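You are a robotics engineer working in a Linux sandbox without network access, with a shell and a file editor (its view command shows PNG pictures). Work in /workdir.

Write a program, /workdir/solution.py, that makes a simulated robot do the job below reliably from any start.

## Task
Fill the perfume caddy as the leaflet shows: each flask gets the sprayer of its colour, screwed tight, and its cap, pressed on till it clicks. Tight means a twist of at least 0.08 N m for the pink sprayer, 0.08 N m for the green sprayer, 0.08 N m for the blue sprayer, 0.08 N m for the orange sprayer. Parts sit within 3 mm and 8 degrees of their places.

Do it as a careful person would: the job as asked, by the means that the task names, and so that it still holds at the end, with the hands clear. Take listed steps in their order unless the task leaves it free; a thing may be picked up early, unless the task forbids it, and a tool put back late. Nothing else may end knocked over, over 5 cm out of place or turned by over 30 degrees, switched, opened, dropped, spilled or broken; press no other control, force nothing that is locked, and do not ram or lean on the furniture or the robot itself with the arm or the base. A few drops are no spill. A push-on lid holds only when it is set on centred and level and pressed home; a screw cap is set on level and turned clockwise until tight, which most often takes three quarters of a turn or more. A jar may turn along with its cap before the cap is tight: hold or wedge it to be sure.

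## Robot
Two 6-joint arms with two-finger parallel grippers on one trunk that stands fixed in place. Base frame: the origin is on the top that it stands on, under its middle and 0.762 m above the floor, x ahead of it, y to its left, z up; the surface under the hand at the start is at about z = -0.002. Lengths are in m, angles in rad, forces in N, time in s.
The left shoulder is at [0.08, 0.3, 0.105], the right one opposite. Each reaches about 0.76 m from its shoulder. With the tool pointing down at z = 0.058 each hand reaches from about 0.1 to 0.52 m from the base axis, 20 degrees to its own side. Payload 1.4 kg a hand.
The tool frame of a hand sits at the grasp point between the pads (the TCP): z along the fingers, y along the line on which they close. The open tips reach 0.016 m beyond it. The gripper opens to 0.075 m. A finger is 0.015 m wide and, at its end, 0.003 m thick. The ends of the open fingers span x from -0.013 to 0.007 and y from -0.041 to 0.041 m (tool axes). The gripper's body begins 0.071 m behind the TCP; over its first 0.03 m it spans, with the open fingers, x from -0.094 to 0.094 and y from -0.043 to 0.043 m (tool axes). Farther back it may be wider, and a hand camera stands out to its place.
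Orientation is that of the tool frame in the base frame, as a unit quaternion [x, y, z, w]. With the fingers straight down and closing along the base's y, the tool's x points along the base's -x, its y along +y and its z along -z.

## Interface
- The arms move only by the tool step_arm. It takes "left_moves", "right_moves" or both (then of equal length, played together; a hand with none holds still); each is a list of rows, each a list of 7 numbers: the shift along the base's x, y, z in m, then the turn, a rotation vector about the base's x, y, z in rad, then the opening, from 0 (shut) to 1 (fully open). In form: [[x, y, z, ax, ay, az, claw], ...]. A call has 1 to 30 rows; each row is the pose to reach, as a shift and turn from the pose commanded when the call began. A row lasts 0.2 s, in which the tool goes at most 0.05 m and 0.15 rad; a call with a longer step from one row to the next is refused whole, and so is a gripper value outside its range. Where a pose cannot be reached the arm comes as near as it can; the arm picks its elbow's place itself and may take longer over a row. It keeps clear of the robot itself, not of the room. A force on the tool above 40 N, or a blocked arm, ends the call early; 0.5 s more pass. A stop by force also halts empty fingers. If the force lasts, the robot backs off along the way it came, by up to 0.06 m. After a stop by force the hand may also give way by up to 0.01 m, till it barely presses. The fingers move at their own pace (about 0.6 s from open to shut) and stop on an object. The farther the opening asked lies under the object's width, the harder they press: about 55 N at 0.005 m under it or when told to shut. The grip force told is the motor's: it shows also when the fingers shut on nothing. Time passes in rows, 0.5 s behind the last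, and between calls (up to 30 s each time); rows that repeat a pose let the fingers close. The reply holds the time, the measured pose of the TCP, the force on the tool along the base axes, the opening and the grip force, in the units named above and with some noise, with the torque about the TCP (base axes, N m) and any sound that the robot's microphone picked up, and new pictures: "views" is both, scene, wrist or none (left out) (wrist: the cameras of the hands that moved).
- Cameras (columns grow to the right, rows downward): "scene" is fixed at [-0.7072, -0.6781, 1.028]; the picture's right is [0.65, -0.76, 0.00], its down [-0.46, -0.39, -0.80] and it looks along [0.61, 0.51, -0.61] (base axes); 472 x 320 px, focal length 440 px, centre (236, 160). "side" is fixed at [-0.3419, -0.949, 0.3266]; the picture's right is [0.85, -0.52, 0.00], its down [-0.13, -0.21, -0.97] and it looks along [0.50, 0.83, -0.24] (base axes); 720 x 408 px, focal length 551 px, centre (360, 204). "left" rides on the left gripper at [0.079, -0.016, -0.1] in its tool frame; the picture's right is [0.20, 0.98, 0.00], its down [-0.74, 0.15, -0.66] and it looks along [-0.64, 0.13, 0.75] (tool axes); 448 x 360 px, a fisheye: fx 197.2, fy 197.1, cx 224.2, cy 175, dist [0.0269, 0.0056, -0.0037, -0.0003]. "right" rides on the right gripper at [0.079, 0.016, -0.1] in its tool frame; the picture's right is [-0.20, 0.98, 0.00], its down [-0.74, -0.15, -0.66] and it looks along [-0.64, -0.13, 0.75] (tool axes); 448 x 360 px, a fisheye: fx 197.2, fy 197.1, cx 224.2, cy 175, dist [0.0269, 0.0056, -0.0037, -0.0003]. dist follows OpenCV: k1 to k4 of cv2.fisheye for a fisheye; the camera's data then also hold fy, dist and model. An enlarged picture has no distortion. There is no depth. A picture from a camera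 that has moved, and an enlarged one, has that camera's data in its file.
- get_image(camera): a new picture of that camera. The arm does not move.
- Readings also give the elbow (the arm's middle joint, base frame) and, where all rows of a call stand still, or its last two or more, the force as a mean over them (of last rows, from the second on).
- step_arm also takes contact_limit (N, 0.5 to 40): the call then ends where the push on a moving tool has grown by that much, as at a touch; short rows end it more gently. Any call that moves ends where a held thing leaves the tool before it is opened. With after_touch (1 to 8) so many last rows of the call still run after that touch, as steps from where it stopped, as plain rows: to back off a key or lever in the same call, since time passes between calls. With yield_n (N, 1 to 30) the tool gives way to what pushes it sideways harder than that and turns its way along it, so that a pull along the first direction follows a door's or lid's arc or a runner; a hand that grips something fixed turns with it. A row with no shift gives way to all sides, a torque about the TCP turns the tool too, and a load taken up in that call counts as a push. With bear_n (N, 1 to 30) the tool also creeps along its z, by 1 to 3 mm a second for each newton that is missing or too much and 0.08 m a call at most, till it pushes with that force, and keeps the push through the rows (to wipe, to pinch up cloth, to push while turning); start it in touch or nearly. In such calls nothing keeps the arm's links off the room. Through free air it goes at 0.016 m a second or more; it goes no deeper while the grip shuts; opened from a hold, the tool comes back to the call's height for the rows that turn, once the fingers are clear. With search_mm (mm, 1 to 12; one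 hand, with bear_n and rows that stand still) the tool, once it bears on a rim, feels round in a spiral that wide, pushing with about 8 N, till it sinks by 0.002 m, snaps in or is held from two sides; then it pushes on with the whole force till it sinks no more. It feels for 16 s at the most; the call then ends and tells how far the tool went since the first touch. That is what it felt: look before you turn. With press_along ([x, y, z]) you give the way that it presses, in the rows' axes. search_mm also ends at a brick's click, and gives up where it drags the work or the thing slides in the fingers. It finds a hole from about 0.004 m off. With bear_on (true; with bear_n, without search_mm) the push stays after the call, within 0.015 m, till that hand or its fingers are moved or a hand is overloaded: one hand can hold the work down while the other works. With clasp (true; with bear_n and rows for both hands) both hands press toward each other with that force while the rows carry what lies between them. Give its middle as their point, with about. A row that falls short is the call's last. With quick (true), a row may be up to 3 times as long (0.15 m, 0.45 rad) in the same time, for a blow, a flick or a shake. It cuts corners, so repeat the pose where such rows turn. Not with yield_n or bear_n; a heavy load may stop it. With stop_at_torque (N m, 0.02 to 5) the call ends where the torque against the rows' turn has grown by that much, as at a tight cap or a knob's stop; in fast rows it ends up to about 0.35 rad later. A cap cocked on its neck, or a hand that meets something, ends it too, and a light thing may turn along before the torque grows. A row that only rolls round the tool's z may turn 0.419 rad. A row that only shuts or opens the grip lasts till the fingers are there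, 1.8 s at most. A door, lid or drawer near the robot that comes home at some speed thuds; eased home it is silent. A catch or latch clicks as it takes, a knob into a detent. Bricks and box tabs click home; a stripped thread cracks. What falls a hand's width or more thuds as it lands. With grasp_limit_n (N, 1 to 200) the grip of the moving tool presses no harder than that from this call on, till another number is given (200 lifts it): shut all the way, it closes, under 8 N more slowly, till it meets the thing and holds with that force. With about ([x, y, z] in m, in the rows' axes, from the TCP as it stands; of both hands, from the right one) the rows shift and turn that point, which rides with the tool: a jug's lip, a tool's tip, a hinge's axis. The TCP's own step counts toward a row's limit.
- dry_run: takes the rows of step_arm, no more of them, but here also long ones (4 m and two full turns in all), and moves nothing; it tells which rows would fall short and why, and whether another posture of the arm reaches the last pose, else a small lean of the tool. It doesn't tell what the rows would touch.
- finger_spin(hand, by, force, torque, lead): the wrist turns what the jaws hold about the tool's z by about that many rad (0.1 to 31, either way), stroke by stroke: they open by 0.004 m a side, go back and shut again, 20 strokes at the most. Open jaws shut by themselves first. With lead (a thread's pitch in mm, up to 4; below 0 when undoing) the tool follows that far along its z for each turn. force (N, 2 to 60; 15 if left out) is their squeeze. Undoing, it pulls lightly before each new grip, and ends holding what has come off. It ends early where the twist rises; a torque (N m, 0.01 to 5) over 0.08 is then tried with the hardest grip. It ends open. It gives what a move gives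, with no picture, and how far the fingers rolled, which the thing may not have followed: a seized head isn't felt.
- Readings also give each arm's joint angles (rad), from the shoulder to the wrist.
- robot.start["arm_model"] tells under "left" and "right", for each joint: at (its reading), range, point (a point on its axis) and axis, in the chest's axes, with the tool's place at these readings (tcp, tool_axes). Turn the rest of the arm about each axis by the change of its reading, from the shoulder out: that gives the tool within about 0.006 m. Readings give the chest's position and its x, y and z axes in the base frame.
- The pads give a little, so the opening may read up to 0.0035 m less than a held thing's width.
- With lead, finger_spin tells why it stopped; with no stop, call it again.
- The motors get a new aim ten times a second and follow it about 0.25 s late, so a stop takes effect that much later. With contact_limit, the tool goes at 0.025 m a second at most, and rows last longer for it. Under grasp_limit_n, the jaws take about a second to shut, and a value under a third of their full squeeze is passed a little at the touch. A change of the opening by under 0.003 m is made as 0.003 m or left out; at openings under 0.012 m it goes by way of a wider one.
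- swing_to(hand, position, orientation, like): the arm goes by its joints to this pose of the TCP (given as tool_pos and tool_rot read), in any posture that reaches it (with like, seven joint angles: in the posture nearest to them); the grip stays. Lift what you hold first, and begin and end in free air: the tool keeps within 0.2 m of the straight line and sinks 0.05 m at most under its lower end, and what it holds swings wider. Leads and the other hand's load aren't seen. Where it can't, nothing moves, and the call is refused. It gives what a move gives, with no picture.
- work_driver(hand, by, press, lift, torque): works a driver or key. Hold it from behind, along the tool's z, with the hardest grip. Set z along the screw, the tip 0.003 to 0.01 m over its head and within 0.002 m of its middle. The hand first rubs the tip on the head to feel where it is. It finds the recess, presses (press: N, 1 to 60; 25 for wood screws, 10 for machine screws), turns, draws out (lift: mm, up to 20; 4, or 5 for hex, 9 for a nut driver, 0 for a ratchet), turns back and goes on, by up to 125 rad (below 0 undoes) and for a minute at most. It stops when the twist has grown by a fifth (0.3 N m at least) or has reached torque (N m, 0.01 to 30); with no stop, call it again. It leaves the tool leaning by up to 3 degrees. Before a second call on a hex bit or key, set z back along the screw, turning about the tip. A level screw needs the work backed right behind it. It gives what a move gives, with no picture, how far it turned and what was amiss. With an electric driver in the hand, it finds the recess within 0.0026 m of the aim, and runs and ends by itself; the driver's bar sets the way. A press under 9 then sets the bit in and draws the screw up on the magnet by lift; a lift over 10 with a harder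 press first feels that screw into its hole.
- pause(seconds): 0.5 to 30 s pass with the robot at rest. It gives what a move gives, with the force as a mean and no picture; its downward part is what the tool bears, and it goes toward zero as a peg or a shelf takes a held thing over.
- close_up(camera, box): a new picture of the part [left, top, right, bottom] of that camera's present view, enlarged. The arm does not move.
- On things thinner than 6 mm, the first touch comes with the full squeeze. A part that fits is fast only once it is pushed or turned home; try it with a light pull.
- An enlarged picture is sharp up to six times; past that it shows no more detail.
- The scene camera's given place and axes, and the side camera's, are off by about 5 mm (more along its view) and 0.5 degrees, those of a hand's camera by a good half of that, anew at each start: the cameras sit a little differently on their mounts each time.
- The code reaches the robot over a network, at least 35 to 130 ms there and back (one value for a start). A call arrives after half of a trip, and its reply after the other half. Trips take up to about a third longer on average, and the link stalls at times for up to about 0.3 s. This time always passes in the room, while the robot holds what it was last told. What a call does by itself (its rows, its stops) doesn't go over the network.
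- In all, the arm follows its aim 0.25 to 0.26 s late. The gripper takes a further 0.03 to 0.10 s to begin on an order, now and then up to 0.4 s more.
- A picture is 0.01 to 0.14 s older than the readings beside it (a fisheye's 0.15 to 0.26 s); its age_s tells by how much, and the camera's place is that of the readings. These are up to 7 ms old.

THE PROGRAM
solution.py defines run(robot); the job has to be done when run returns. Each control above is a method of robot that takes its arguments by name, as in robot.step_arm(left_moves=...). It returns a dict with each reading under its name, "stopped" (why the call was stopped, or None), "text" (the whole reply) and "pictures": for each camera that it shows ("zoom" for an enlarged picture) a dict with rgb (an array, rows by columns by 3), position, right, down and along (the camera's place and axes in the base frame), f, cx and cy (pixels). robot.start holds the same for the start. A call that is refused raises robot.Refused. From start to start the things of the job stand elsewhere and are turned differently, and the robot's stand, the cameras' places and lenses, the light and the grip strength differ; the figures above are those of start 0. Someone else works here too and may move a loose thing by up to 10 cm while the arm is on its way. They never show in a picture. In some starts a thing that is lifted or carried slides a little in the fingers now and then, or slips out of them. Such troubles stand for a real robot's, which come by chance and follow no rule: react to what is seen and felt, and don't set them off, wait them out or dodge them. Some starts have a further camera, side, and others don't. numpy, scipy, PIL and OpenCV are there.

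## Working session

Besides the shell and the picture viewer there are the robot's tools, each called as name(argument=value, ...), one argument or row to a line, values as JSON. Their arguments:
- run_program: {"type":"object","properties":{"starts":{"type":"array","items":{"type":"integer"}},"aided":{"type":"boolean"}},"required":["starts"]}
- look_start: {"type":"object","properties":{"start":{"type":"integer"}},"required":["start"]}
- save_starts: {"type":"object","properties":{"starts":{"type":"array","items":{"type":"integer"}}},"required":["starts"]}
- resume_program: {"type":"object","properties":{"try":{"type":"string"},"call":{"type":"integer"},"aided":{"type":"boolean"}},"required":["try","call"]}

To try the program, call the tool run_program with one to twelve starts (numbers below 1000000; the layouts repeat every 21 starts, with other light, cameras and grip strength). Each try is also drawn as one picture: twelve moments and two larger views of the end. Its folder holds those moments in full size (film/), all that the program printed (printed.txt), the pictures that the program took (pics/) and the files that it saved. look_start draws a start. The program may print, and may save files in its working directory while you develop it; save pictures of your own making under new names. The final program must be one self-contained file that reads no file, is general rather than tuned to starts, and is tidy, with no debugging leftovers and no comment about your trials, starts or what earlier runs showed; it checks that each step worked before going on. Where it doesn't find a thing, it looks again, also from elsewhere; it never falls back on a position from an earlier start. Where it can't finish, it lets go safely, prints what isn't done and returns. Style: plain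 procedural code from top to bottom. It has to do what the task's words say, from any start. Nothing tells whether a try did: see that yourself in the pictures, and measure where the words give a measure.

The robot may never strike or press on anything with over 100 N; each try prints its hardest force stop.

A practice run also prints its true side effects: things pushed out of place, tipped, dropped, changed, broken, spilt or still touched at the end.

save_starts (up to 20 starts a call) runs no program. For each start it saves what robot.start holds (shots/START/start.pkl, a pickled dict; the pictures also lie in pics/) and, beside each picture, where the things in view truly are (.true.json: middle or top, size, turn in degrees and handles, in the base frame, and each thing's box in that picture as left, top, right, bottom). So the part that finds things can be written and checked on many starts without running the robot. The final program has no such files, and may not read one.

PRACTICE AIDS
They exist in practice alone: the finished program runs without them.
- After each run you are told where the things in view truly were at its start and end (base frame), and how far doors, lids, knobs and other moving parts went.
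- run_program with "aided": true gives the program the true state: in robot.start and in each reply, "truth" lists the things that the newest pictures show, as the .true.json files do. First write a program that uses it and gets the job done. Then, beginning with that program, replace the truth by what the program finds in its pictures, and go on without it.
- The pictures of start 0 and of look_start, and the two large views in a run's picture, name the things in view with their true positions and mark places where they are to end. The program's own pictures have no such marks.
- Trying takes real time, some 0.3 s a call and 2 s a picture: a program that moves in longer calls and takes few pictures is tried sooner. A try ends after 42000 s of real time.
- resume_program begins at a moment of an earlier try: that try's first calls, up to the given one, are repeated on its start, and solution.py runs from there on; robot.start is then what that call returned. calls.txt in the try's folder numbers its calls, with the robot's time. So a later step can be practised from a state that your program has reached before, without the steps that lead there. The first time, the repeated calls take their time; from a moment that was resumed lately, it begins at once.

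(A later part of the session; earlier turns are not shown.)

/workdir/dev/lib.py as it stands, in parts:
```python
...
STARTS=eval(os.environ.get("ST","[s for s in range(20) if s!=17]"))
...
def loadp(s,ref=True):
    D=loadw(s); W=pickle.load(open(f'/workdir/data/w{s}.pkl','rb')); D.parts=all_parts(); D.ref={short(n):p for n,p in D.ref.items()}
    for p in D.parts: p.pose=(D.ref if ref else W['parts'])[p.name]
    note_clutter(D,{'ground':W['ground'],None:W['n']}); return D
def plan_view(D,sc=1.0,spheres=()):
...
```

```bash
cd /workdir && cat src/07_finding.py src/08_room.py src/09_grips.py
```

```text
# ---------------------------------------------------------------- finding the things

CELL, SPACE_LOW, SPACE_HIGH = 5 * MM, np.array([-0.62, -0.2, -0.026]), np.array([0.42, 0.3, 0.06])


def find_chest(views, rig):
    """Looks for the chest along the board's far side. Returns it and how well it fits."""
    model = make_body("chest", chest_solids())
    chests = [placed(model, rig.pose @ frame([x, y, 0])) for x in np.arange(-0.27, 0, 0.03) for y in (0.17, 0.2)]
    spread = np.array([0.02, 0.02, 0.001, 0.001, 0.001, 0.05])
    chest = max(chests, key=lambda each: refine(each, views, spread, (0.024, 0.008), [rig]))
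    return chest, refine(chest, views, spread, (0.006,), [rig])


def learn_light(arm, views, rig):
    """Notes how this arm's camera renders the caddy, the board and the table."""
    def typical(xs, ys, z):
        points = to_world(rig.pose, box(xs, ys, (z,)) * MM)
        return np.nanmedian(colours_at([view for view in views if view.arm is arm], points), (0, 1))
    white = typical(range(-140, 100, 10), (-35, -25, 25, 35), 0)
    arm.light = Record(white=white, board=typical(range(-480, 300, 20), (-90, -70, 70), BOARD_TOP) / white,
                       table=typical(range(-480, 300, 20), (-140, -120), TABLE_TOP) / white)


def paint_map(view):
    """For each pixel, one bit for every paint that it could show."""
    if not hasattr(view, "paints"):
        light, focal = view.arm.light, view.lens["f"]
        rgb = cv2.GaussianBlur(view.rgb.astype(np.float32) + 1, (0, 0), 0.3 + focal / 600) / light.white
        hue, depth, value = cv2.split(cv2.cvtColor(rgb, cv2.COLOR_RGB2HSV))
        tint = rgb / (rgb @ np.ones((3, 1), np.float32))
        board, table = [np.abs(tint - ground / ground.sum()) @ np.ones(3, np.float32) < limit
                        for ground, limit in ((light.board, 0.055), (light.table, 0.11))]
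        shade = np.log(value + 0.1)
        detail = cv2.GaussianBlur(np.abs(shade - cv2.GaussianBlur(shade, (0, 0), focal / 100)), (0, 0), focal / 150)
        detail = np.minimum(500 * detail, 255).astype(np.uint8)
        busy = detail > 12 + 1.5 * cv2.medianBlur(detail, int(min(focal / 4, 250)) | 1)
        warm = depth > 1.15 - light.table.min() / light.table.max()
        grey = (depth < 0.3) & ~board & ~table
        masks = dict(pink=(hue > 315) & (depth > 0.3), green=(abs(hue - 125) < 30) & (depth > 0.3),
                     blue=(abs(hue - 217) < 16) & (depth > 0.45), orange=(abs(hue - 25) < 16) & warm,
                     gold=(abs(hue - 37) < 17) & (warm | busy & (depth > 0.5)), white=grey & (value > 0.7 * light.board.max()),
                     black=grey & (value < 0.8 * light.board.max()), steel=(grey | busy & (depth < 0.5)) & ~((abs(hue - 150) < 45) & (depth > 0.15)),
                     ground=(board | table) & ~busy)
        view.paints = sum(mask.astype(np.uint16) << PAINTS.index(paint) for paint, mask in masks.items())
    return view.paints


def painted(view, *paints):
    return (paint_map(view) & sum(1 << PAINTS.index(paint) for paint in set(paints)) > 0) * view.clear.astype(np.float32)


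def paint_votes(views, points, others=()):
    """For each paint and point, how many views show that paint there; row 0 counts all views."""
    votes = np.zeros((len(PAINTS), len(points)), np.int16)
    for view in views:
        local = to_local(view.pose, points).astype(np.float32)
        ahead = np.flatnonzero(local[:, 2] > 0.02)
        bits = look_up((paint_map(view) | 1) * view.clear, to_pixels(view.lens, local[ahead]).round())
        bits[hidden(points[ahead], view.pose[:3, 3], others, 1 * MM)] = 0
        votes[:, ahead] += (bits >> np.arange(len(PAINTS), dtype=np.uint16)[:, None] & 1).astype(np.int16)
    return votes


def paint_space(views, world):
    """Cells over the table, and for each paint the share of the views that show it there."""
    cells = grid(*[np.arange(low, high, CELL) for low, high in zip(SPACE_LOW, SPACE_HIGH)])
    points = to_world(world.board.pose, cells.reshape(-1, 3))
    votes = paint_votes(views, points)
    filled = (votes[0] >= 2) & (votes[PAINTS.index("ground")] < 0.4 * votes[0])
    filled[filled] = distance(world.chest, points[filled]) > 4 * MM
    votes[:, ~filled] = 0
    votes[:, filled] = paint_votes(views, points[filled], [world.board, world.caddy, world.chest])
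    votes[PAINTS.index("ground")] = votes[0] - votes[PAINTS.index("ground")]
    return dict(zip(PAINTS, (votes / (votes[0] + np.float32(1))).reshape((-1,) + cells.shape[:3])))


def blobs(share):
    """Middles of the compact blobs in a paint's shares, in the board's frame, the strongest first."""
    weight = share ** 3
    mass = ndimage.gaussian_filter(weight, 1.2) - 1.5 * ndimage.gaussian_filter(weight, (4, 4, 1.2))
    peaks = np.argwhere((mass == ndimage.maximum_filter(mass, 3)) & (mass > 0.01))
    cells, middles = np.argwhere(weight > 0.005), []
    for middle in sorted(peaks, key=lambda peak: -mass[tuple(peak)])[:60]:
        near = cells[norm(cells - middle) < 8]
        for _ in range(3):
            middle = np.average(near, 0, weight[tuple(near.T)] * np.exp(-(norm(near - middle) / 2.6) ** 4))
        if all(norm(middle - other) > 2.5 for other in middles):
            middles.append(middle)
    return [SPACE_LOW + CELL * middle for middle in middles]


def pointing(axes):
    """Rotations that bring z onto the axes and keep y level."""
    return turn(Z, heading(axes)) @ turn(Y, np.arccos(np.clip(axes[..., 2], -1, 1)))


def rested(world, part, poses):
    """The poses lowered or raised till the part touches the ground."""
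    corners = np.einsum("...ij,nj->...ni", poses[..., :3, :3], part.corners) + poses[..., None, :3, 3]
    inner = 0.7 * corners + 0.3 * poses[..., None, :3, 3]
    return shifted(poses, (ground_under(world, inner) - corners[..., 2]).max(-1)[..., None] * Z)


def filling(part, views, poses, shifts):
    """For each pose and shift, how well the outlines of the part's pieces enclose their paints."""
    scores = []
    for piece in part.solids:
        if not piece.paint or np.ptp(piece.corners, axis=0).min() < MM:
            continue
        corners = piece.corners[::1 + len(piece.corners) // 40]
        corners = corners @ np.swapaxes(poses[:, :3, :3], 1, 2) + poses[:, None, :3, 3]
        middle, score = corners.mean((0, 1)), 0
        for view in views:
            around = turn(Z, np.arange(8) * np.pi / 4)[:, 0] @ pointing(unit(view.pose[:3, 3] - middle)).T
            rim = np.take_along_axis(corners, (corners @ around.T).argmax(1)[..., None], 1)
            rim, around = (rim + np.roll(rim, 1, 1)) / 2, unit(around + np.roll(around, 1, 0))
            moves, own = project(view, middle + shifts) - project(view, middle), painted(view, piece.paint)
            inside, outside = [project(view, rim + gap * MM * around)[:, None] + moves[:, None]
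                               for gap in (-1.5, 6 if piece.paint == "steel" else 3)]
            covered = (own + painted(view, *[other.paint for other in part.solids])) / 2 if piece is part.core else own
            score += (look_up(covered, inside) - 0.8 * look_up(own, outside)).mean(-1) / len(views)
        scores.append(np.maximum(score, 0) + 0.1)
    return np.prod(scores, 0) ** (1 / len(scores))


def likely_poses(world, part, views, middle):
    """Ways in which the part could stand or lie with its main piece near the middle, and a score."""
    tilts = dict(sprayer=np.arange(8, 125, 8), dropper=[80, 100], funnel=[15, 115], cap=[18, 90, 180]).get(part.kind, [90])
    headings = np.arange(0, 360, 6 if part.kind == "sprayer" else 12) * DEG
    upright = turn(Z, np.arange(0, 90, 22.5 if part.kind == "flask" else 90) * DEG)
    turns = np.vstack([upright, *(turn(Z, headings)[:, None] @ turn(Y, np.multiply(tilts, DEG)))])
    poses = frame(middle, turns) @ frame(-part.core.middle)
    if part.kind == "sprayer":
        shifts = box(*[(-3, 0, 3)] * 3) * MM
    else:
        poses, shifts = rested(world, part, poses), box(*[np.linspace(-9, 9, 7)] * 2, (0,)) * MM
    scores = filling(part, views, poses, shifts)
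    poses, scores = shifted(poses, shifts[scores.argmax(1)]), scores.max(1)
    best, chosen = scores.max(), list(poses[:len(upright)])
    while len(chosen) < 7:
        scores -= poses[:, :3, 2] @ chosen[-1][:3, 2] > np.cos(17 * DEG)
        chosen.append(poses[scores.argmax()])
    return best, chosen


def best_views(views, point, others, count):
    """The sharpest views of a point, each from another place."""
    chosen = []
    for view in sorted(views, key=lambda each: norm(each.pose[:3, 3] - point) / each.lens["f"]):
        eye = view.pose[:3, 3]
        if len(chosen) < count and all(norm(eye - other.pose[:3, 3]) > MM for other in chosen) \
                and in_picture(view, point + box(*[(-9, 9)] * 3) * MM).mean() > 0.7 and not hidden(point[None], eye, others):
            chosen.append(view)
    return chosen


def likeness(part, views, others):
    """How well the views show every paint of the part where it is placed, from 0 to 1."""
    edges = gather_edges(views, part, 3 * MM, others)
    if edges is None:
        return 0.0
    _, merit = nearest_edges(edges, 0 * edges.grain, 0.6 * MM)
    paints = part.paints[edges.index]
    counts = np.bincount(paints)
    means = (np.bincount(paints, merit) + 1.5) / (counts + 10)
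    top = max(to_world(part.pose, part.corners)[:, 2]) - part.pose[2, 3]
    votes = paint_votes(views, part.pose[:3, 3] + top * Z + box((-6, 0, 6), (-6, 0, 6), (25,)) * MM)
    taller = len(views) > 3 and not votes[PAINTS.index("ground")].all()
    return np.exp(np.average(np.log(means), weights=np.sqrt(counts))) * (1 - 0.25 * taller)


def fit_part(part, poses, views, others):
    """The part at the best of the poses after refinement, with its likeness."""
    spread, tries = np.repeat([4 * MM, 0.2], 3), [placed(part, pose) for pose in poses]
    for count, reaches, keep in ((5, (5 * MM,), 3), (9, (4 * MM, 2.5 * MM), 1)):
        for each in tries:
            refine(each, views[:count], spread, reaches, others)
            each.likeness = likeness(each, views[:count], others)
        tries = sorted(tries, key=lambda each: -each.likeness)[:keep]
    return tries[0]


def others_than(world, *parts):
    return [body for body in (world.board, world.caddy, world.chest, *world.parts)
            if body.pose is not None and all(body is not part for part in parts)]


def sightings(world, part, views, space):
    """Fits of the part to the likeliest blobs that no other thing accounts for, the best first."""
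    others, tries = others_than(world, part), []
    covered = sum(space[paint] for paint in {piece.paint for piece in part.solids} - {None})
    for middle in blobs(np.minimum(np.minimum(covered, space[None]), 1.4 * space[part.core.paint])):
        point = to_world(world.board.pose, middle)
        if len(tries) < 16 and all(distance(body, point) > 0 for body in others):
            near = best_views(views, point, others, 9)
            if near:
                tries.append((*likely_poses(world, part, near[:6], point), near))
    tries.sort(key=lambda each: -each[0])
    return sorted([fit_part(part, poses, near, others) for _, poses, near in tries[:4]], key=lambda fit: -fit.likeness)


def note_clutter(world, space):
    """Whatever else stands on the table: cells never seen as ground, from the table up."""
    solid_cells = (space["ground"] > 0.88 * space[None]) & (space[None] > 0.7)
    world.clutter = np.cumprod(solid_cells, 2).astype(bool) & solid_cells[..., :3].all(2, keepdims=True)
    sort_out_clutter(world)


def sort_out_clutter(world):
    """Takes the known things out of the clutter, and measures the room around the rest."""
    points = to_world(world.board.pose, SPACE_LOW + CELL * np.argwhere(world.clutter[..., :1]))
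    known = np.min([distance(body, points) for body in others_than(world)], 0) < 12 * MM
    for arm in world.arms:
        known |= norm((points - arm.base[:3, 3])[:, :2]) < 0.15
    world.clutter[world.clutter[..., 0]] &= ~known[:, None]
    world.room = CELL * ndimage.distance_transform_edt(~np.pad(world.clutter, ((0, 0), (0, 0), (0, 14))))


# ---------------------------------------------------------------- keeping clear

def finger_balls():
    """Rows of (x, y, z, radius) in mm that fill a finger."""
    balls, z = [], 14.5
    while z > -62:
        back, thickness = [np.interp(z, *np.array(FINGER_SECTIONS)[::-1, [0, k]].T) for k in (1, 2)]
        radius, step = thickness / 2, max(3.2, 0.6 * thickness)
        balls += [(x, radius, z, radius + 0.03 * (16 - z))
                  for x in np.linspace(back + radius, 7 - radius, int((7 - back - thickness) / step) + 2)]
        z -= step
    return np.array(balls)


FINGER_BALLS = finger_balls() * MM
PALM_BALLS = MM * np.vstack([np.c_[box(np.linspace(-80, 0, 6), np.linspace(-35, 35, 5), (-77,)), np.full(30, 13)],
                             [(-44, 0, z, 35) for z in (-105, -130, -155, -180)], [(-78, 0, -100, 23)]])


def hand_balls(arm, width):
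    camera = np.linspace((87, -17 * arm.side, -110, 21), (0, -17 * arm.side, -135, 14), 6) * MM
    return np.vstack([PALM_BALLS, camera, *[(FINGER_BALLS + (0, width / 2, 0, 0)) * (1, side, 1, 1) for side in (-1, 1)]])


def part_balls(part, pose):
    """Balls that fill a part, with the part at this pose."""
    balls = []
    for piece in part.solids[:3]:
        low, high = piece.corners[:, 2].min(), piece.corners[:, 2].max()
        radius = norm(piece.corners[:, :2]).max()
        ball = min(radius, 5 * MM, (high - low) / 2)
        heights = np.linspace(low + ball, high - ball, int((high - low) / (6 * MM)) + 1)
        points = lathe(*[(radius - ball, z) for z in heights], sides=8 if radius > ball else 1)
        balls.append(np.c_[to_world(pose, points), np.full(len(points), ball)])
    return np.vstack(balls)


def limb_balls(arm, q):
    """Middles and radii of balls along the wrist, the forearm and the upper arm."""
    shoulder, elbow, end, wrist, link = arm_points(q)
    middles = np.concatenate([np.linspace(wrist + 0.063 * link[..., 0], wrist, 3), [(wrist + end) / 2 + 0.035 * link[..., 0]],
                              np.linspace(end, elbow, 8), np.linspace(elbow, shoulder, 7), [shoulder - 0.03 * Z]])
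    return to_world(arm.base, np.moveaxis(middles, 0, -2)), np.repeat([0.04, 0.042, 0.048], [4, 8, 8])


def arm_balls(arm, q, balls):
    """Middles and radii of the balls of a whole arm, given those that ride with its tool."""
    poses = forward(arm.base, q)
    limbs, radii = limb_balls(arm, q)
    riding = balls[:, :3] @ np.swapaxes(poses[..., :3, :3], -1, -2) + poses[..., None, :3, 3]
    return np.concatenate([riding, limbs], -2), np.r_[balls[:, 3], radii]


def room_around(world, points, radii, bodies, enough=0.02):
    """How far balls are from the table, the clutter and the bodies, up to `enough`."""
    local = to_local(world.board.pose, points)
    room = np.minimum(local[:, 2] - TABLE_TOP * MM, norm(points[:, :2]) - 0.055) - radii
    cells = np.round((local - SPACE_LOW) / CELL).astype(int)
    inside = np.flatnonzero(((cells >= 0) & (cells < world.room.shape)).all(1))
    room[inside] = np.minimum(room[inside], world.room[tuple(cells[inside].T)] - radii[inside])
    lows, highs = [np.ascontiguousarray(local.T + way * (radii + enough)) for way in (-1, 1)]
    least, most = lows.min(1), highs.max(1)
    for body in bodies:
        pose = invert(world.board.pose) @ body.pose
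        for pieces in [body.solids] if body.radius < 0.1 else [[piece] for piece in body.solids if piece.radius > 0.024]:
            corners = to_world(pose, np.vstack([piece.corners for piece in pieces]))
            low, high = corners.min(0), corners.max(0)
            if (least < high).all() and (most > low).all():
                near = np.flatnonzero(((lows < high[:, None]) & (highs > low[:, None])).all(0))
                apart = distance(Record(pose=pose, solids=pieces), local[near]) - radii[near]
                room[near] = np.minimum(room[near], apart)
    return np.minimum(room, enough)


def clearance(world, arm, q, balls, bodies):
    """For each row of joint angles, how far the arm stays from the things and from itself."""
    room = np.full(len(q), -1.0)
    possible = joint_room(arm, q) > 0.02
    if possible.any():
        middles, radii = arm_balls(arm, q[possible], balls)
        around = room_around(world, middles.reshape(-1, 3), np.tile(radii, len(middles)), bodies)
        outer = np.r_[0:len(PALM_BALLS) + 6, len(balls) - 1:len(balls) + 3]
        own = norm(middles[:, outer, None] - middles[:, None, -7:]) - radii[outer, None] - radii[-7:]
        room[possible] = np.minimum(around.reshape(len(middles), -1).min(1), own.min((1, 2)))
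    return room


# ---------------------------------------------------------------- choosing grips

PAD = np.array([1, 0, 10]) * MM
PITCHES = np.arange(-135, 136, 7.5) * DEG

# Where a part can be held: height on its axis (mm), its width there (mm), and a penalty.
HOLDS = dict(flask=[(8, 28, 0), (15, 28, 1)],
             sprayer=[(0, 21.8, 0), (17, 13, 2.5), (-20, 3.2, 4), (-33, 3.2, 4.5), (-47, 3.2, 5)],
             cap=[(2, 25.1, 0), (8, 25.1, 1.5)],
             funnel=[(13.5, 6.1, 0), (-10.5, 32, 2)],
             dropper=[(1.5, 17, 0), (18, 13.2, 3)])
ENTRY = dict(flask=0.03, sprayer=0.066, cap=0.026, funnel=0.016, dropper=0.029)
SEATED = dict(flask=12, sprayer=41, cap=62.6, funnel=18, dropper=5.3)


def seat(world, part):
    """Where the leaflet wants the part."""
    x, y = (POCKETS[part.colour], 0) if part.colour else BOSS if part.kind == "funnel" else HOLE
    return world.caddy.pose @ frame(np.array([x, y, SEATED[part.kind]]) * MM)


def grips(part):
    """Tool poses in the part's frame at which only the pads touch it."""
    found = []
    for height, width, penalty in HOLDS[part.kind]:
        poses = tool_pose(height * MM * Z, 0, PITCHES) @ frame(-PAD)
        balls = FINGER_BALLS + (0, (width / 2 + 1.2) * MM, 0, 0)
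        free = [(distance(placed(part, invert(pose)), balls[:, :3]) - balls[:, 3]).min() > 0 for pose in poses]
        found.append(Record(poses=poses[free], width=width * MM, penalty=penalty, height=height * MM))
    return found


def access(world, arm, part, pose, grip, rise):
    """For each of a grip's poses, the best way for the hand to come to the part and to leave.

    The part is at the pose, and is lifted or lowered by `rise` on that way.
    """
    others = others_than(world, part)
    spins = frame(rotation=turn(Z, np.arange(0, 360, 90 if part.kind == "flask" else 10) * DEG))
    tools = pose @ spins @ grip.poses[:, None]
    number, spin = np.nonzero((tools[..., 2, 2] < -0.35) & (joint_room(arm, inverse(arm.base, tools)) > 0.07))
    tools, best = tools[number, spin], {}
    load = np.array([part_balls(part, pose)]) if len(tools) else None
    for gap in (7 * MM, 3 * MM):
        balls, bodies = hand_balls(arm, grip.width + 2 * gap), others + [placed(part, pose)]
        at_part = clearance(world, arm, inverse(arm.base, shifted(tools, 2 * MM * Z)), balls, others)
        free = np.flatnonzero(at_part > 0.5 * MM)
        if not len(free):
            continue
        slanted = [-tools[free, :3, 2], unit(Z - 0.6 * world.board.pose[:3, 1])] if pose[2, 2] < 0.9 else []
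        for way in [Z] + slanted:
            ways = np.broadcast_to(way, (len(free), 3))
            steps = ways[:, None] * rise * np.array([0.25, 0.6, 1])[:, None]
            q = inverse(arm.base, shifted(tools[free, None], steps))
            on_way = clearance(world, arm, q.reshape(-1, 6), balls, others).reshape(len(free), -1).min(1)
            room = np.minimum(at_part[free], on_way) / MM
            if slanted:
                moved = load[0, :, :3] + np.concatenate([0 * steps[:, :1], steps], 1)[:, :, None]
                around = room_around(world, moved.reshape(-1, 3), np.tile(load[0, :, 3], 4 * len(free)), others)
                around = around.reshape(len(free), 4, -1).min(2)
                room[around[:, 1:].min(1) < np.minimum(around[:, 0], 0) - MM] = -1
            spare = np.minimum(joint_room(arm, q).min(1), joint_room(arm, inverse(arm.base, tools[free])))
            worth = (np.minimum(room, 3) + 0.5 * np.minimum(room, 8) + 0.5 * gap / MM + 3 * ramp(spare, 0.05, 0.3)
                     - 3 * np.arccos(np.clip(-tools[free, 2, 2], -1, 1)) ** 2 - 13.5)
            for k in np.flatnonzero(room > 0.5):
                own = number[free[k]]
                if own not in best or worth[k] > best[own].worth:
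                    best[own] = Record(worth=worth[k], tool=tools[free[k]], way=ways[k] * rise, gap=gap, room=room[k])
    return best
```

```bash
cd /workdir && cat dev/lib.py dev/survey_collect.py dev/cal4.py dev/find1.py dev/plan1.py dev/hard.py tools/par.sh
```

```text
import glob,pickle,sys,time,os
try: os.remove("/tmp/m.png")
except OSError: pass
sys.path.insert(0,'/workdir/tools'); from mont import mont
for _f in sorted(glob.glob('/workdir/src/*.py')): exec(compile(open(_f).read(),_f,'exec'))
np.set_printoptions(suppress=True,precision=2,linewidth=200)
STARTS=eval(os.environ.get("ST","[s for s in range(20) if s!=17]"))
def load(s):
    D=pickle.load(open(f'/workdir/data/s{s}.pkl','rb'))
    robot=Record(start=D['start'])
    arms={n:make_arm(robot,n) for n in('left','right')}
    views=[]
    for d in D['views']:
        a=arms[d['arm']]; a.driven=d['q']; a.width=d['width']
        v=make_view(a,d['lens']); v.tag=d['tag']; v.q=d['q']; v.stop=(d['arm'],d['stop']); v.other=d['other']; views.append(v)
    return arms,views,D['truth']
def loadc(s,key='c'):
    arms,views,T=load(s); C=pickle.load(open(f'/workdir/data/{key}{s}.pkl','rb')); ids=list(dict.fromkeys(v.stop for v in views))
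    for v in views: v.pose=C['P'][ids.index(v.stop)]
    for k,a in enumerate(arms.values()):
        if key=='f': a.mount=nudged(C['mount'][k],C['x'][14*k+6:14*k+12])
        else: set_calibration(a,C['cal'][k])
    return arms,views,T
def draw(v,bodies,others=(),scale=1,crop=None):
    im=cv2.resize((255*(v.rgb[...,::-1]/255.)**.75).astype(np.uint8),None,fx=scale,fy=scale,interpolation=cv2.INTER_CUBIC)
    for b in bodies:
        e=outline(v,b,others)
        for u in (project(v,e.points)+.5)*scale-.5: cv2.circle(im,tuple((u*8).round().astype(int)),7,(0,255,255),-1,cv2.LINE_AA,3)
    if crop is not None:
        u=project(v,to_world(bodies[0].pose,bodies[0].corners))*scale; lo=np.clip(u.min(0)-crop,0,np.array(im.shape[1::-1])-9).astype(int); hi=np.maximum(u.max(0)+crop,lo+8).astype(int); im=im[lo[1]:hi[1],lo[0]:hi[0]]
    return im
def kind_of(n): return n.split()[-1]
def truth_pose(t):
    k=kind_of(t['name']); R=turn(Z,t['yaw']*DEG)
    if k=='caddy': return frame([*t['centre'][:2],np.mean([t["foot_top_z"][0]+.028,t["centre"][2]+.0105,t["foot_top_z"][1]-.007])],R)
    return frame(t['centre'],R)
def local_edges(views,body,reach,others=()):
    e=gather_edges(views,body,reach,others)
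    if e is None: return None
    e.points=to_local(body.pose,e.points); e.across=e.across@body.pose[:3,:3]; return e
def cat_edges(L):
    L=[vars(e) for e in L if e is not None]; return Record(**{k:np.concatenate([e[k] for e in L]) for k in L[0]})
def sub_edges(e,m): return Record(**{k:v[m] for k,v in vars(e).items()})
def extents(body,E,tols=(1.5,1,.7,.5,.4,.3,.3,.3)):
    own=np.repeat(np.arange(len(body.solids)),[len(p.samples) for p in body.solids])[E.index]
    for k,p in enumerate(body.solids):
        e=sub_edges(E,own==k)
        if len(e.points)<10: continue
        half=np.ptp(p.corners,axis=0)/2; J=np.c_[e.across,e.across*(e.points-p.middle)/half*(half>.0003)]; x=np.zeros(6)
        for tol in np.repeat(tols,3):
            o,m=nearest_edges(e,J@x,tol*MM); w=J.T*m/edge_noise(e)**2; x=np.linalg.solve(w@J+np.eye(6)*1e6,w@o)
        print(k,p.paint,len(o),'merit %.2f'%m.mean(),'mid',(p.middle+x[:3])*1000,'half',(half+x[3:])*1000,'z',(p.middle[2]+x[2]+np.r_[-1,1]*(half[2]+x[5]))*1000)
def tomo(items,rr,zz,square=False,res=.1,span=8):
    """items: (view,pose). Edge energy over (r,z) in mm."""
    R=np.arange(*rr,res)*MM; H=np.arange(*zz,res)*MM; acc=np.zeros((len(H),len(R))); G=grid(H,R)
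    for v,pose in items:
        im=cv2.GaussianBlur(np.log(v.rgb.astype(np.float32)+15),(0,0),1.0); eye=to_local(pose,v.pose[:3,3])
        for k in range(24):
            a=(k//6*90 if square else k*15)*DEG; u=np.r_[np.cos(a),np.sin(a),0]; t=np.cross(Z,u)
            p=u*R.mean()+Z*H.mean()+(t*(k%6-2.5)/2.5*span*MM if square else 0); ac=unit(np.cross(t,eye-p))
            if not in_picture(v,to_world(pose,p)) or abs(unit(eye-p)@t)>.9: continue
            ss=np.arange(-400,401)*.1*MM; pts=to_world(pose,p+ss[:,None]*ac); pr=look_up(im,project(v,pts))
            g=norm(ndimage.gaussian_filter1d(pr,1,axis=0,order=1)); g=g*((g>np.roll(g,1))&(g>=np.roll(g,-1)))*in_picture(v,pts); g=ndimage.gaussian_filter1d(g**2/(g**2+.025**2),1.2)
            acc+=np.interp((G[...,1]-R.mean())*(ac@u)+(G[...,0]-H.mean())*ac[2],ss,g)
    acc=acc-.7*cv2.GaussianBlur(acc,(0,0),6); im=(np.clip(acc/np.percentile(acc,99.9),0,1)*255).astype(np.uint8)[::-1]
    pk=(acc==ndimage.maximum_filter(acc,9))&(acc>.3*acc.max()); print([(round(float(r)*1000,1),round(float(z)*1000,1),round(float(w/acc.max()),1)) for w,(z,r) in sorted(zip(acc[pk],G[pk].tolist()),reverse=True)[:8]])
    return cv2.applyColorMap(im,cv2.COLORMAP_INFERNO)
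SOL=dict(flask=flask_solids,sprayer=sprayer_solids,cap=cap_solids,funnel=funnel_solids,dropper=dropper_solids)
def loadg(s):
    arms,views,T=loadc(s,'g'); G=pickle.load(open(f'/workdir/data/g{s}.pkl','rb'))
    rig=make_body('caddy',caddy_solids()+board_solids(),G['rig'])
    ref={n:G['f2g']@p for n,p in pickle.load(open(f'/workdir/data/p{s}.pkl','rb')).items()}
    for t in T.values(): t['at']=to_world(G['t2g'],t['centre'])
    return Record(arms=arms,views=views,T=T,rig=rig,ref=ref,t2g=G['t2g'],start=arms['left'].robot.start)
def loadw(s):
    D=loadg(s); D.wide=[v for v in D.views if v.tag=='wide']; D.sv=[v for v in D.views if v.tag in('wide','tile')]
    for a in D.arms.values(): learn_light(a,D.wide,D.rig)
    D.board=make_body('board',board_solids(),D.rig.pose); D.caddy=make_body('caddy',caddy_solids(),D.rig.pose); D.arms=list(D.arms.values())
    D.chest=make_body('chest',chest_solids(),pickle.load(open(f'/workdir/data/ch{s}.pkl','rb'))); return D
def show_paints(v):
    im=np.zeros(v.rgb.shape,np.uint8)
    for p,c in dict(ground=(70,40,40),black=(90,90,0),steel=(140,140,140),white=(255,255,255),gold=(0,255,255),orange=(0,128,255),pink=(180,100,255),green=(0,200,0),blue=(255,80,0)).items(): im[painted(v,p)>0]=c
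    return im*v.clear[...,None]
def short(n): w=n.split(); return (w[0]+' ' if w[0] in COLOURS else '')+w[-1]
def all_parts(): return [make_part(k,c) for k in('flask','sprayer','cap') for c in COLOURS]+[make_part('funnel'),make_part('dropper')]
def perr(p,ref):
    a=np.arccos(np.clip(p.pose[:3,2]@ref[:3,2],-1,1))/DEG
    if p.kind=='flask': a=max(a,abs(wrap(heading((invert(ref)@p.pose)[:3,0]),np.pi/2))/DEG)
    return norm(p.pose[:3,3]-ref[:3,3])*1000,a

def loadp(s,ref=True):
    D=loadw(s); W=pickle.load(open(f'/workdir/data/w{s}.pkl','rb')); D.parts=all_parts(); D.ref={short(n):p for n,p in D.ref.items()}
    for p in D.parts: p.pose=(D.ref if ref else W['parts'])[p.name]
    note_clutter(D,{'ground':W['ground'],None:W['n']}); return D
def plan_view(D,sc=1.0,spheres=()):
    im=np.full((int(520*sc),int(1040*sc),3),30,np.uint8)
    def px(p): l=to_local(D.board.pose,p)/MM; return (np.stack([l[...,0]+620,320-l[...,1]],-1)*sc).astype(np.int32)
    for i,j in np.argwhere(D.clutter[...,0]): cv2.circle(im,px(to_world(D.board.pose,SPACE_LOW+CELL*np.r_[i,j,0])).tolist(),int(3*sc),(0,0,int(40+12*D.clutter[i,j].sum())),-1)
    C=dict(pink=(180,100,255),green=(0,200,0),blue=(255,120,0),orange=(0,128,255),gold=(0,220,220))
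    for b in others_than(D):
        for p in b.solids: cv2.polylines(im,[cv2.convexHull(px(to_world(b.pose,p.corners)))],True,C.get(p.paint,(190,190,190)),1,cv2.LINE_AA)
    for c,r in spheres: cv2.circle(im,px(c).tolist(),int(r*1000*sc),(255,255,0),1)
    return im
import pickle
SURVEY = {
    "right": [(0.27, -0.30, 0.15, 0, 0), (0.22, -0.41, 0.15, -5, 0), (0.28, -0.46, 0.17, -60, -10),
              (0.36, -0.42, 0.15, -115, 20), (0.39, -0.44, 0.16, -10, -8), (0.37, -0.42, 0.15, 75, 10),
              (0.22, -0.43, 0.15, 65, 20), (0.30, -0.29, 0.15, 95, 25), (0.30, -0.13, 0.14, 135, 5),
              (0.26, -0.03, 0.17, 60, -10), (0.265, -0.04, 0.14, -35, 18), (0.24, -0.16, 0.17, 0, -8),
              (0.29, -0.20, 0.14, -80, -15), (0.28, -0.27, 0.13, 30, 8)],
    "left": [(0.27, 0.30, 0.15, 0, 0), (0.21, 0.28, 0.15, 40, 0), (0.33, 0.28, 0.15, 100, 20),
             (0.34, 0.32, 0.17, -15, -8), (0.32, 0.30, 0.15, -95, 25), (0.22, 0.24, 0.15, -70, 0),
             (0.30, 0.12, 0.14, -135, 5), (0.27, -0.04, 0.16, -90, -15), (0.26, -0.07, 0.17, -45, -22),
             (0.26, 0.04, 0.135, 30, 18), (0.28, 0.14, 0.14, 65, -15), (0.24, 0.16, 0.15, -5, 0)],
}
def run(robot):
    arms={n:make_arm(robot,n) for n in('left','right')}
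    out=[]; truth={}
    def note(T):
        for t in T: truth[t['name']+(str(round(t['centre'][1],2)) if 'polish' in t['name'] else '')]=t
    note(robot.start['truth'])
    parts=[t for t in robot.start['truth'][:14]]
    for a in arms.values():
        follow(a,inverse(a,line(tool(a),tool_pose([.25,.3*a.side,.15]))))
    for n in('right','left'):
        a=arms[n]
        for k,(x,y,z,look,lean) in enumerate(SURVEY[n]):
            s=follow(a,inverse(a,tool_pose([x,y,z],look*DEG,lean*DEG)))
            e=norm(tool(a)[:3,3]-[x,y,z])
            if s or e>.005: print(n,k,s,e)
            send(a,[a.command])
            r=robot.get_image(camera=n); note(r['truth'])
            vs=[('wide',make_view(a,r['pictures'][n])),('tile',zoom_view(a,[100,8,230,160])),('tile',zoom_view(a,[218,8,348,160]))]
            c=[]
            for t in parts:
                u=project(vs[0][1],t['centre'])
                if 20<u[1]<150 and abs(u[0]-224)<120: c.append((norm(vs[0][1].pose[:3,3]-t['centre']),t['name'],t))
            for d,_,t in sorted(c)[:4]:
                v=view_of(a,np.array(t['centre'])+.035*np.r_[np.eye(3),-np.eye(3)])
                if v: vs.append((t['name'],v))
            o=arms['left' if n=='right' else 'right']
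            for tag,v in vs: out.append(dict(tag=tag,arm=n,stop=k,q=v.q,width=v.width,lens=v.lens,reading=a.reading,other=o.driven))
        follow(a,inverse(a,tool_pose([.2,.36*a.side,.15],a.side*.4)))
    pickle.dump(dict(views=out,truth=truth,start=dict(robot.start)),open('survey.pkl','wb'))
# production calibration on the stored surveys -> data/gN.pkl
exec(open('/workdir/dev/lib.py').read())
for s in STARTS:
    arms,views,T=load(s); stops={}
    for v in views:
        v.arm.driven=v.q; st=stops.setdefault(v.stop,make_stop(v.arm,[]))
        if v.tag in('wide','tile'): st.views.append(v)
    stops=list(stops.values()); t=[time.time()]
    M=match_stops(stops); t.append(time.time()); align_stops(stops,M); t.append(time.time())
    rig,fit=find_rig([st.views[0] for st in stops]); t.append(time.time())
    ch=align_to_rig(stops,rig,(8*MM,5*MM,3*MM),M); adopt(ch); t.append(time.time())
    F=pickle.load(open(f'/workdir/data/f{s}.pkl','rb')); P=np.array([st.pose for st in stops]); d=difference(invert(rig.pose)@P,invert(F['rig'])@F['P'])
    print(s,'fit %.2f sup %.2f'%(fit,ch.support),np.sqrt((d[:,:3]**2).mean(0))*1000,np.sqrt((d[:,3:]**2).mean(0))/DEG,'rig',difference(rig.pose,F['true'])[[0,1,2,5]]*[1000,1000,1000,57],'slack',np.std([st.slack for st in stops],0)/DEG,np.diff(t).round(1),flush=True)
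    pickle.dump(dict(P=P,rig=rig.pose,cal=[a.calibration for a in arms.values()],doubt=[a.doubt for a in arms.values()],f2g=rig.pose@invert(F['rig']),t2g=rig.pose@invert(F['true'])),open(f'/workdir/data/g{s}.pkl','wb'))
exec(open('/workdir/dev/lib.py').read())
for s in STARTS:
    D=loadw(s); t=time.time(); S=paint_space(D.wide,D); ref={short(n):p for n,p in D.ref.items()}; o=[]; good=[]; D.parts=all_parts()
    for p in D.parts:
        F=sightings(D,p,D.sv,S); E=[perr(f,ref[p.name]) for f in F]
        tr=max([(f.likeness,*e) for f,e in zip(F,E) if e[0]<15]+[(0,0,0)]); fa=max([f.likeness for f,e in zip(F,E) if e[0]>=15]+[0])
        if tr[0]<fa+.08 or tr[1]>2 or tr[2]>6: o.append('%s %.2f[%.1f,%.0f]/%.2f'%(p.name,*tr,fa)); 
        else: good.append(tr[0])
        if fa>tr[0]: o.append((to_local(D.rig.pose,F[0].pose[:3,3])*1000).round().tolist())
        if F: p.pose=F[0].pose
    print(s,'%.0fs'%(time.time()-t),'%.2f %.2f'%(np.mean(good),min(good)),o,flush=True)
    pickle.dump(dict(parts={p.name:p.pose for p in D.parts},ground=S['ground'],n=S[None]),open(f'data/w{s}.pkl','wb'))
exec(open('/workdir/dev/lib.py').read())
for s in STARTS:
    D=loadp(s); o=[]; t=time.time()
    for p in D.parts:
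        direct=[]; anyp=[]
        for a in D.arms:
            for g in grips(p):
                A=access(D,a,p,p.pose,g,.045 if not(p.kind=='sprayer' and p.pose[2,2]>.9) else .06)
                anyp+=[(v.worth-g.penalty,g.height*1000,v.room,v.gap*1000,a.name[0]) for v in A.values()]
                if A and g.width>.004:
                    B=access(D,a,p,seat(D,p),g,ENTRY[p.kind])
                    direct+=[(A[k].worth+B[k].worth-g.penalty,g.height*1000,A[k].room,A[k].gap*1000,a.name[0],np.arccos(-B[k].tool[2,2])/DEG) for k in A if k in B]
        d=max(direct) if direct else None; an=max(anyp) if anyp else None
        if d is None or d[0]<-9: o.append('%s D:%s A:%s'%(p.name,d and '%.0f h%.0f r%.0f g%.0f %s %.0f°'%d,an and '%.0f h%.0f r%.0f g%.0f %s'%an))
        p.pose=seat(D,p)
    print(s,'%.0fs'%(time.time()-t),o,flush=True)
exec(open('/workdir/dev/lib.py').read())
HARD=[(0,'green cap'),(0,'blue sprayer'),(1,'orange sprayer'),(1,'dropper'),(3,'orange sprayer'),(7,'orange sprayer'),(8,'dropper'),(8,'green cap'),(10,'blue sprayer'),(11,'pink cap'),(14,'orange sprayer'),(16,'green cap'),(18,'blue sprayer'),(19,'blue sprayer')]
rng=np.random.default_rng(0)
RANGES=dict(cap=[(-5,12,25.1)],dropper=[(-4,4,17),(10,24,13.2)],sprayer=[(-7,7,21.8),(14,21,13),(-53,-15,3.2)])
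for s,n in HARD:
    if s not in STARTS: continue
    D=loadp(s)
    for p in D.parts:
        if p.name==n: break
        p.pose=seat(D,p)
    O=others_than(D,p); print(s,n,(to_local(D.board.pose,p.pose[:3,3])*1000).round())
    for h0,h1,w in RANGES[p.kind]:
      for side in (0,25):
        best=(-9,)
        for a in D.arms:
            lo=np.array([h0,-180,-150,7,-side]); hi=np.array([h1,180,150,12,side]); x=rng.uniform(lo,hi,(6000,5)); B=hand_balls(a,(w+4)*MM)
            def P(x): return p.pose@tool_pose(x[:,:1]*MM*Z,x[:,1]*DEG,x[:,2]*DEG)@frame(rotation=rot(x[:,4:]*DEG*np.c_[np.cos(x[:,2]*DEG),0*x[:,0],np.sin(x[:,2]*DEG)]))@frame(-(x[:,3:4]*Z+X)*MM)
            for it in range(7):
                c=clearance(D,a,inverse(a.base,P(x)),B,O); k=np.argsort(-c)[:12]; e=x[k]
                if c[k[0]]>best[0]: best=(c[k[0]],a,e[0],P(e[:1])[0],B)
                x=np.clip(np.r_[e,np.repeat(e,25,0)+rng.normal(size=(300,5))*[3,8,8,1.5,6]*.75**it],lo-[0,99,0,0,0],hi+[0,99,0,0,0])
        c,a,x,T,B=best; q=inverse(a.base,T); m,r=arm_balls(a,q,B); lim=[]
        for b in O:
            rr=distance(b,m)-r; k=rr.argmin()
            if rr[k]<c+.002: lim.append((b.name,(B[k,:3]*1000).round().astype(int).tolist() if k<len(B) else 'limb%d'%(k-len(B))))
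        print('    w%.0f side%d c=%.1f'%(w,side,c*1000),a.name[0],x.round(),'toolz',(T[:3,2]@D.board.pose[:3,:3]).round(1),'jr %.2f'%joint_room(a,q),lim,flush=True)
#!/bin/bash
export OMP_NUM_THREADS=1 OPENBLAS_NUM_THREADS=1
ST=[0,1,2,3,4,5,6,7,8,9] python3 "$@" > /tmp/o1 2>&1 &
ST=[10,11,12,13,14,15,16,18,19] python3 "$@" > /tmp/o2 2>&1; wait; cat /tmp/o1 /tmp/o2
```

View /workdir/start0/pics/000_side.png

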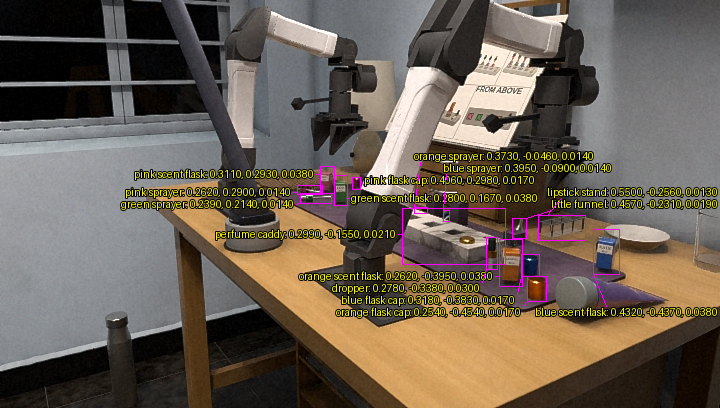

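```bash
cd /workdir && cat tools/mont.py && cat > dev/pv.py <<'E'
exec(open('/workdir/dev/lib.py').read())
ims=[]
for s in STARTS:
    D=loadp(s); im=plan_view(D,.62); cv2.putText(im,str(s),(5,25),0,.8,(255,255,255),2); ims.append(im[20:290])
while len(ims)%3: ims.append(ims[0]*0)
cv2.imwrite('/tmp/m.png',np.vstack([np.hstack(ims[i:i+3]) for i in range(0,len(ims),3)]))
E
python3 dev/pv.py
```

```text
import sys, cv2, numpy as np, os
def mont(files, out, cols=3, w=640, h=None, label=True):
    ims=[]
    for f in files:
        a=cv2.imread(f) if isinstance(f,str) else f
        hh=h or w
        s=min(w/a.shape[1], hh/a.shape[0])
        a=cv2.resize(a,None,fx=s,fy=s,interpolation=cv2.INTER_CUBIC if s>1 else cv2.INTER_AREA)
        if label and isinstance(f,str): cv2.putText(a,os.path.basename(f)[:-4],(3,14),0,0.45,(0,255,255),1)
        ims.append(a)
    rows=[]
    for r in range(0,len(ims),cols):
        sub=ims[r:r+cols]; H=max(i.shape[0] for i in sub)
        row=np.zeros((H,w*cols,3),np.uint8)
        for k,i in enumerate(sub): row[:i.shape[0],k*w:k*w+i.shape[1]]=i[:,:w]
        rows.append(row)
    cv2.imwrite(out,np.vstack(rows))
if __name__=='__main__':
    mont(sys.argv[4:],sys.argv[1],int(sys.argv[2]),int(sys.argv[3]))
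```

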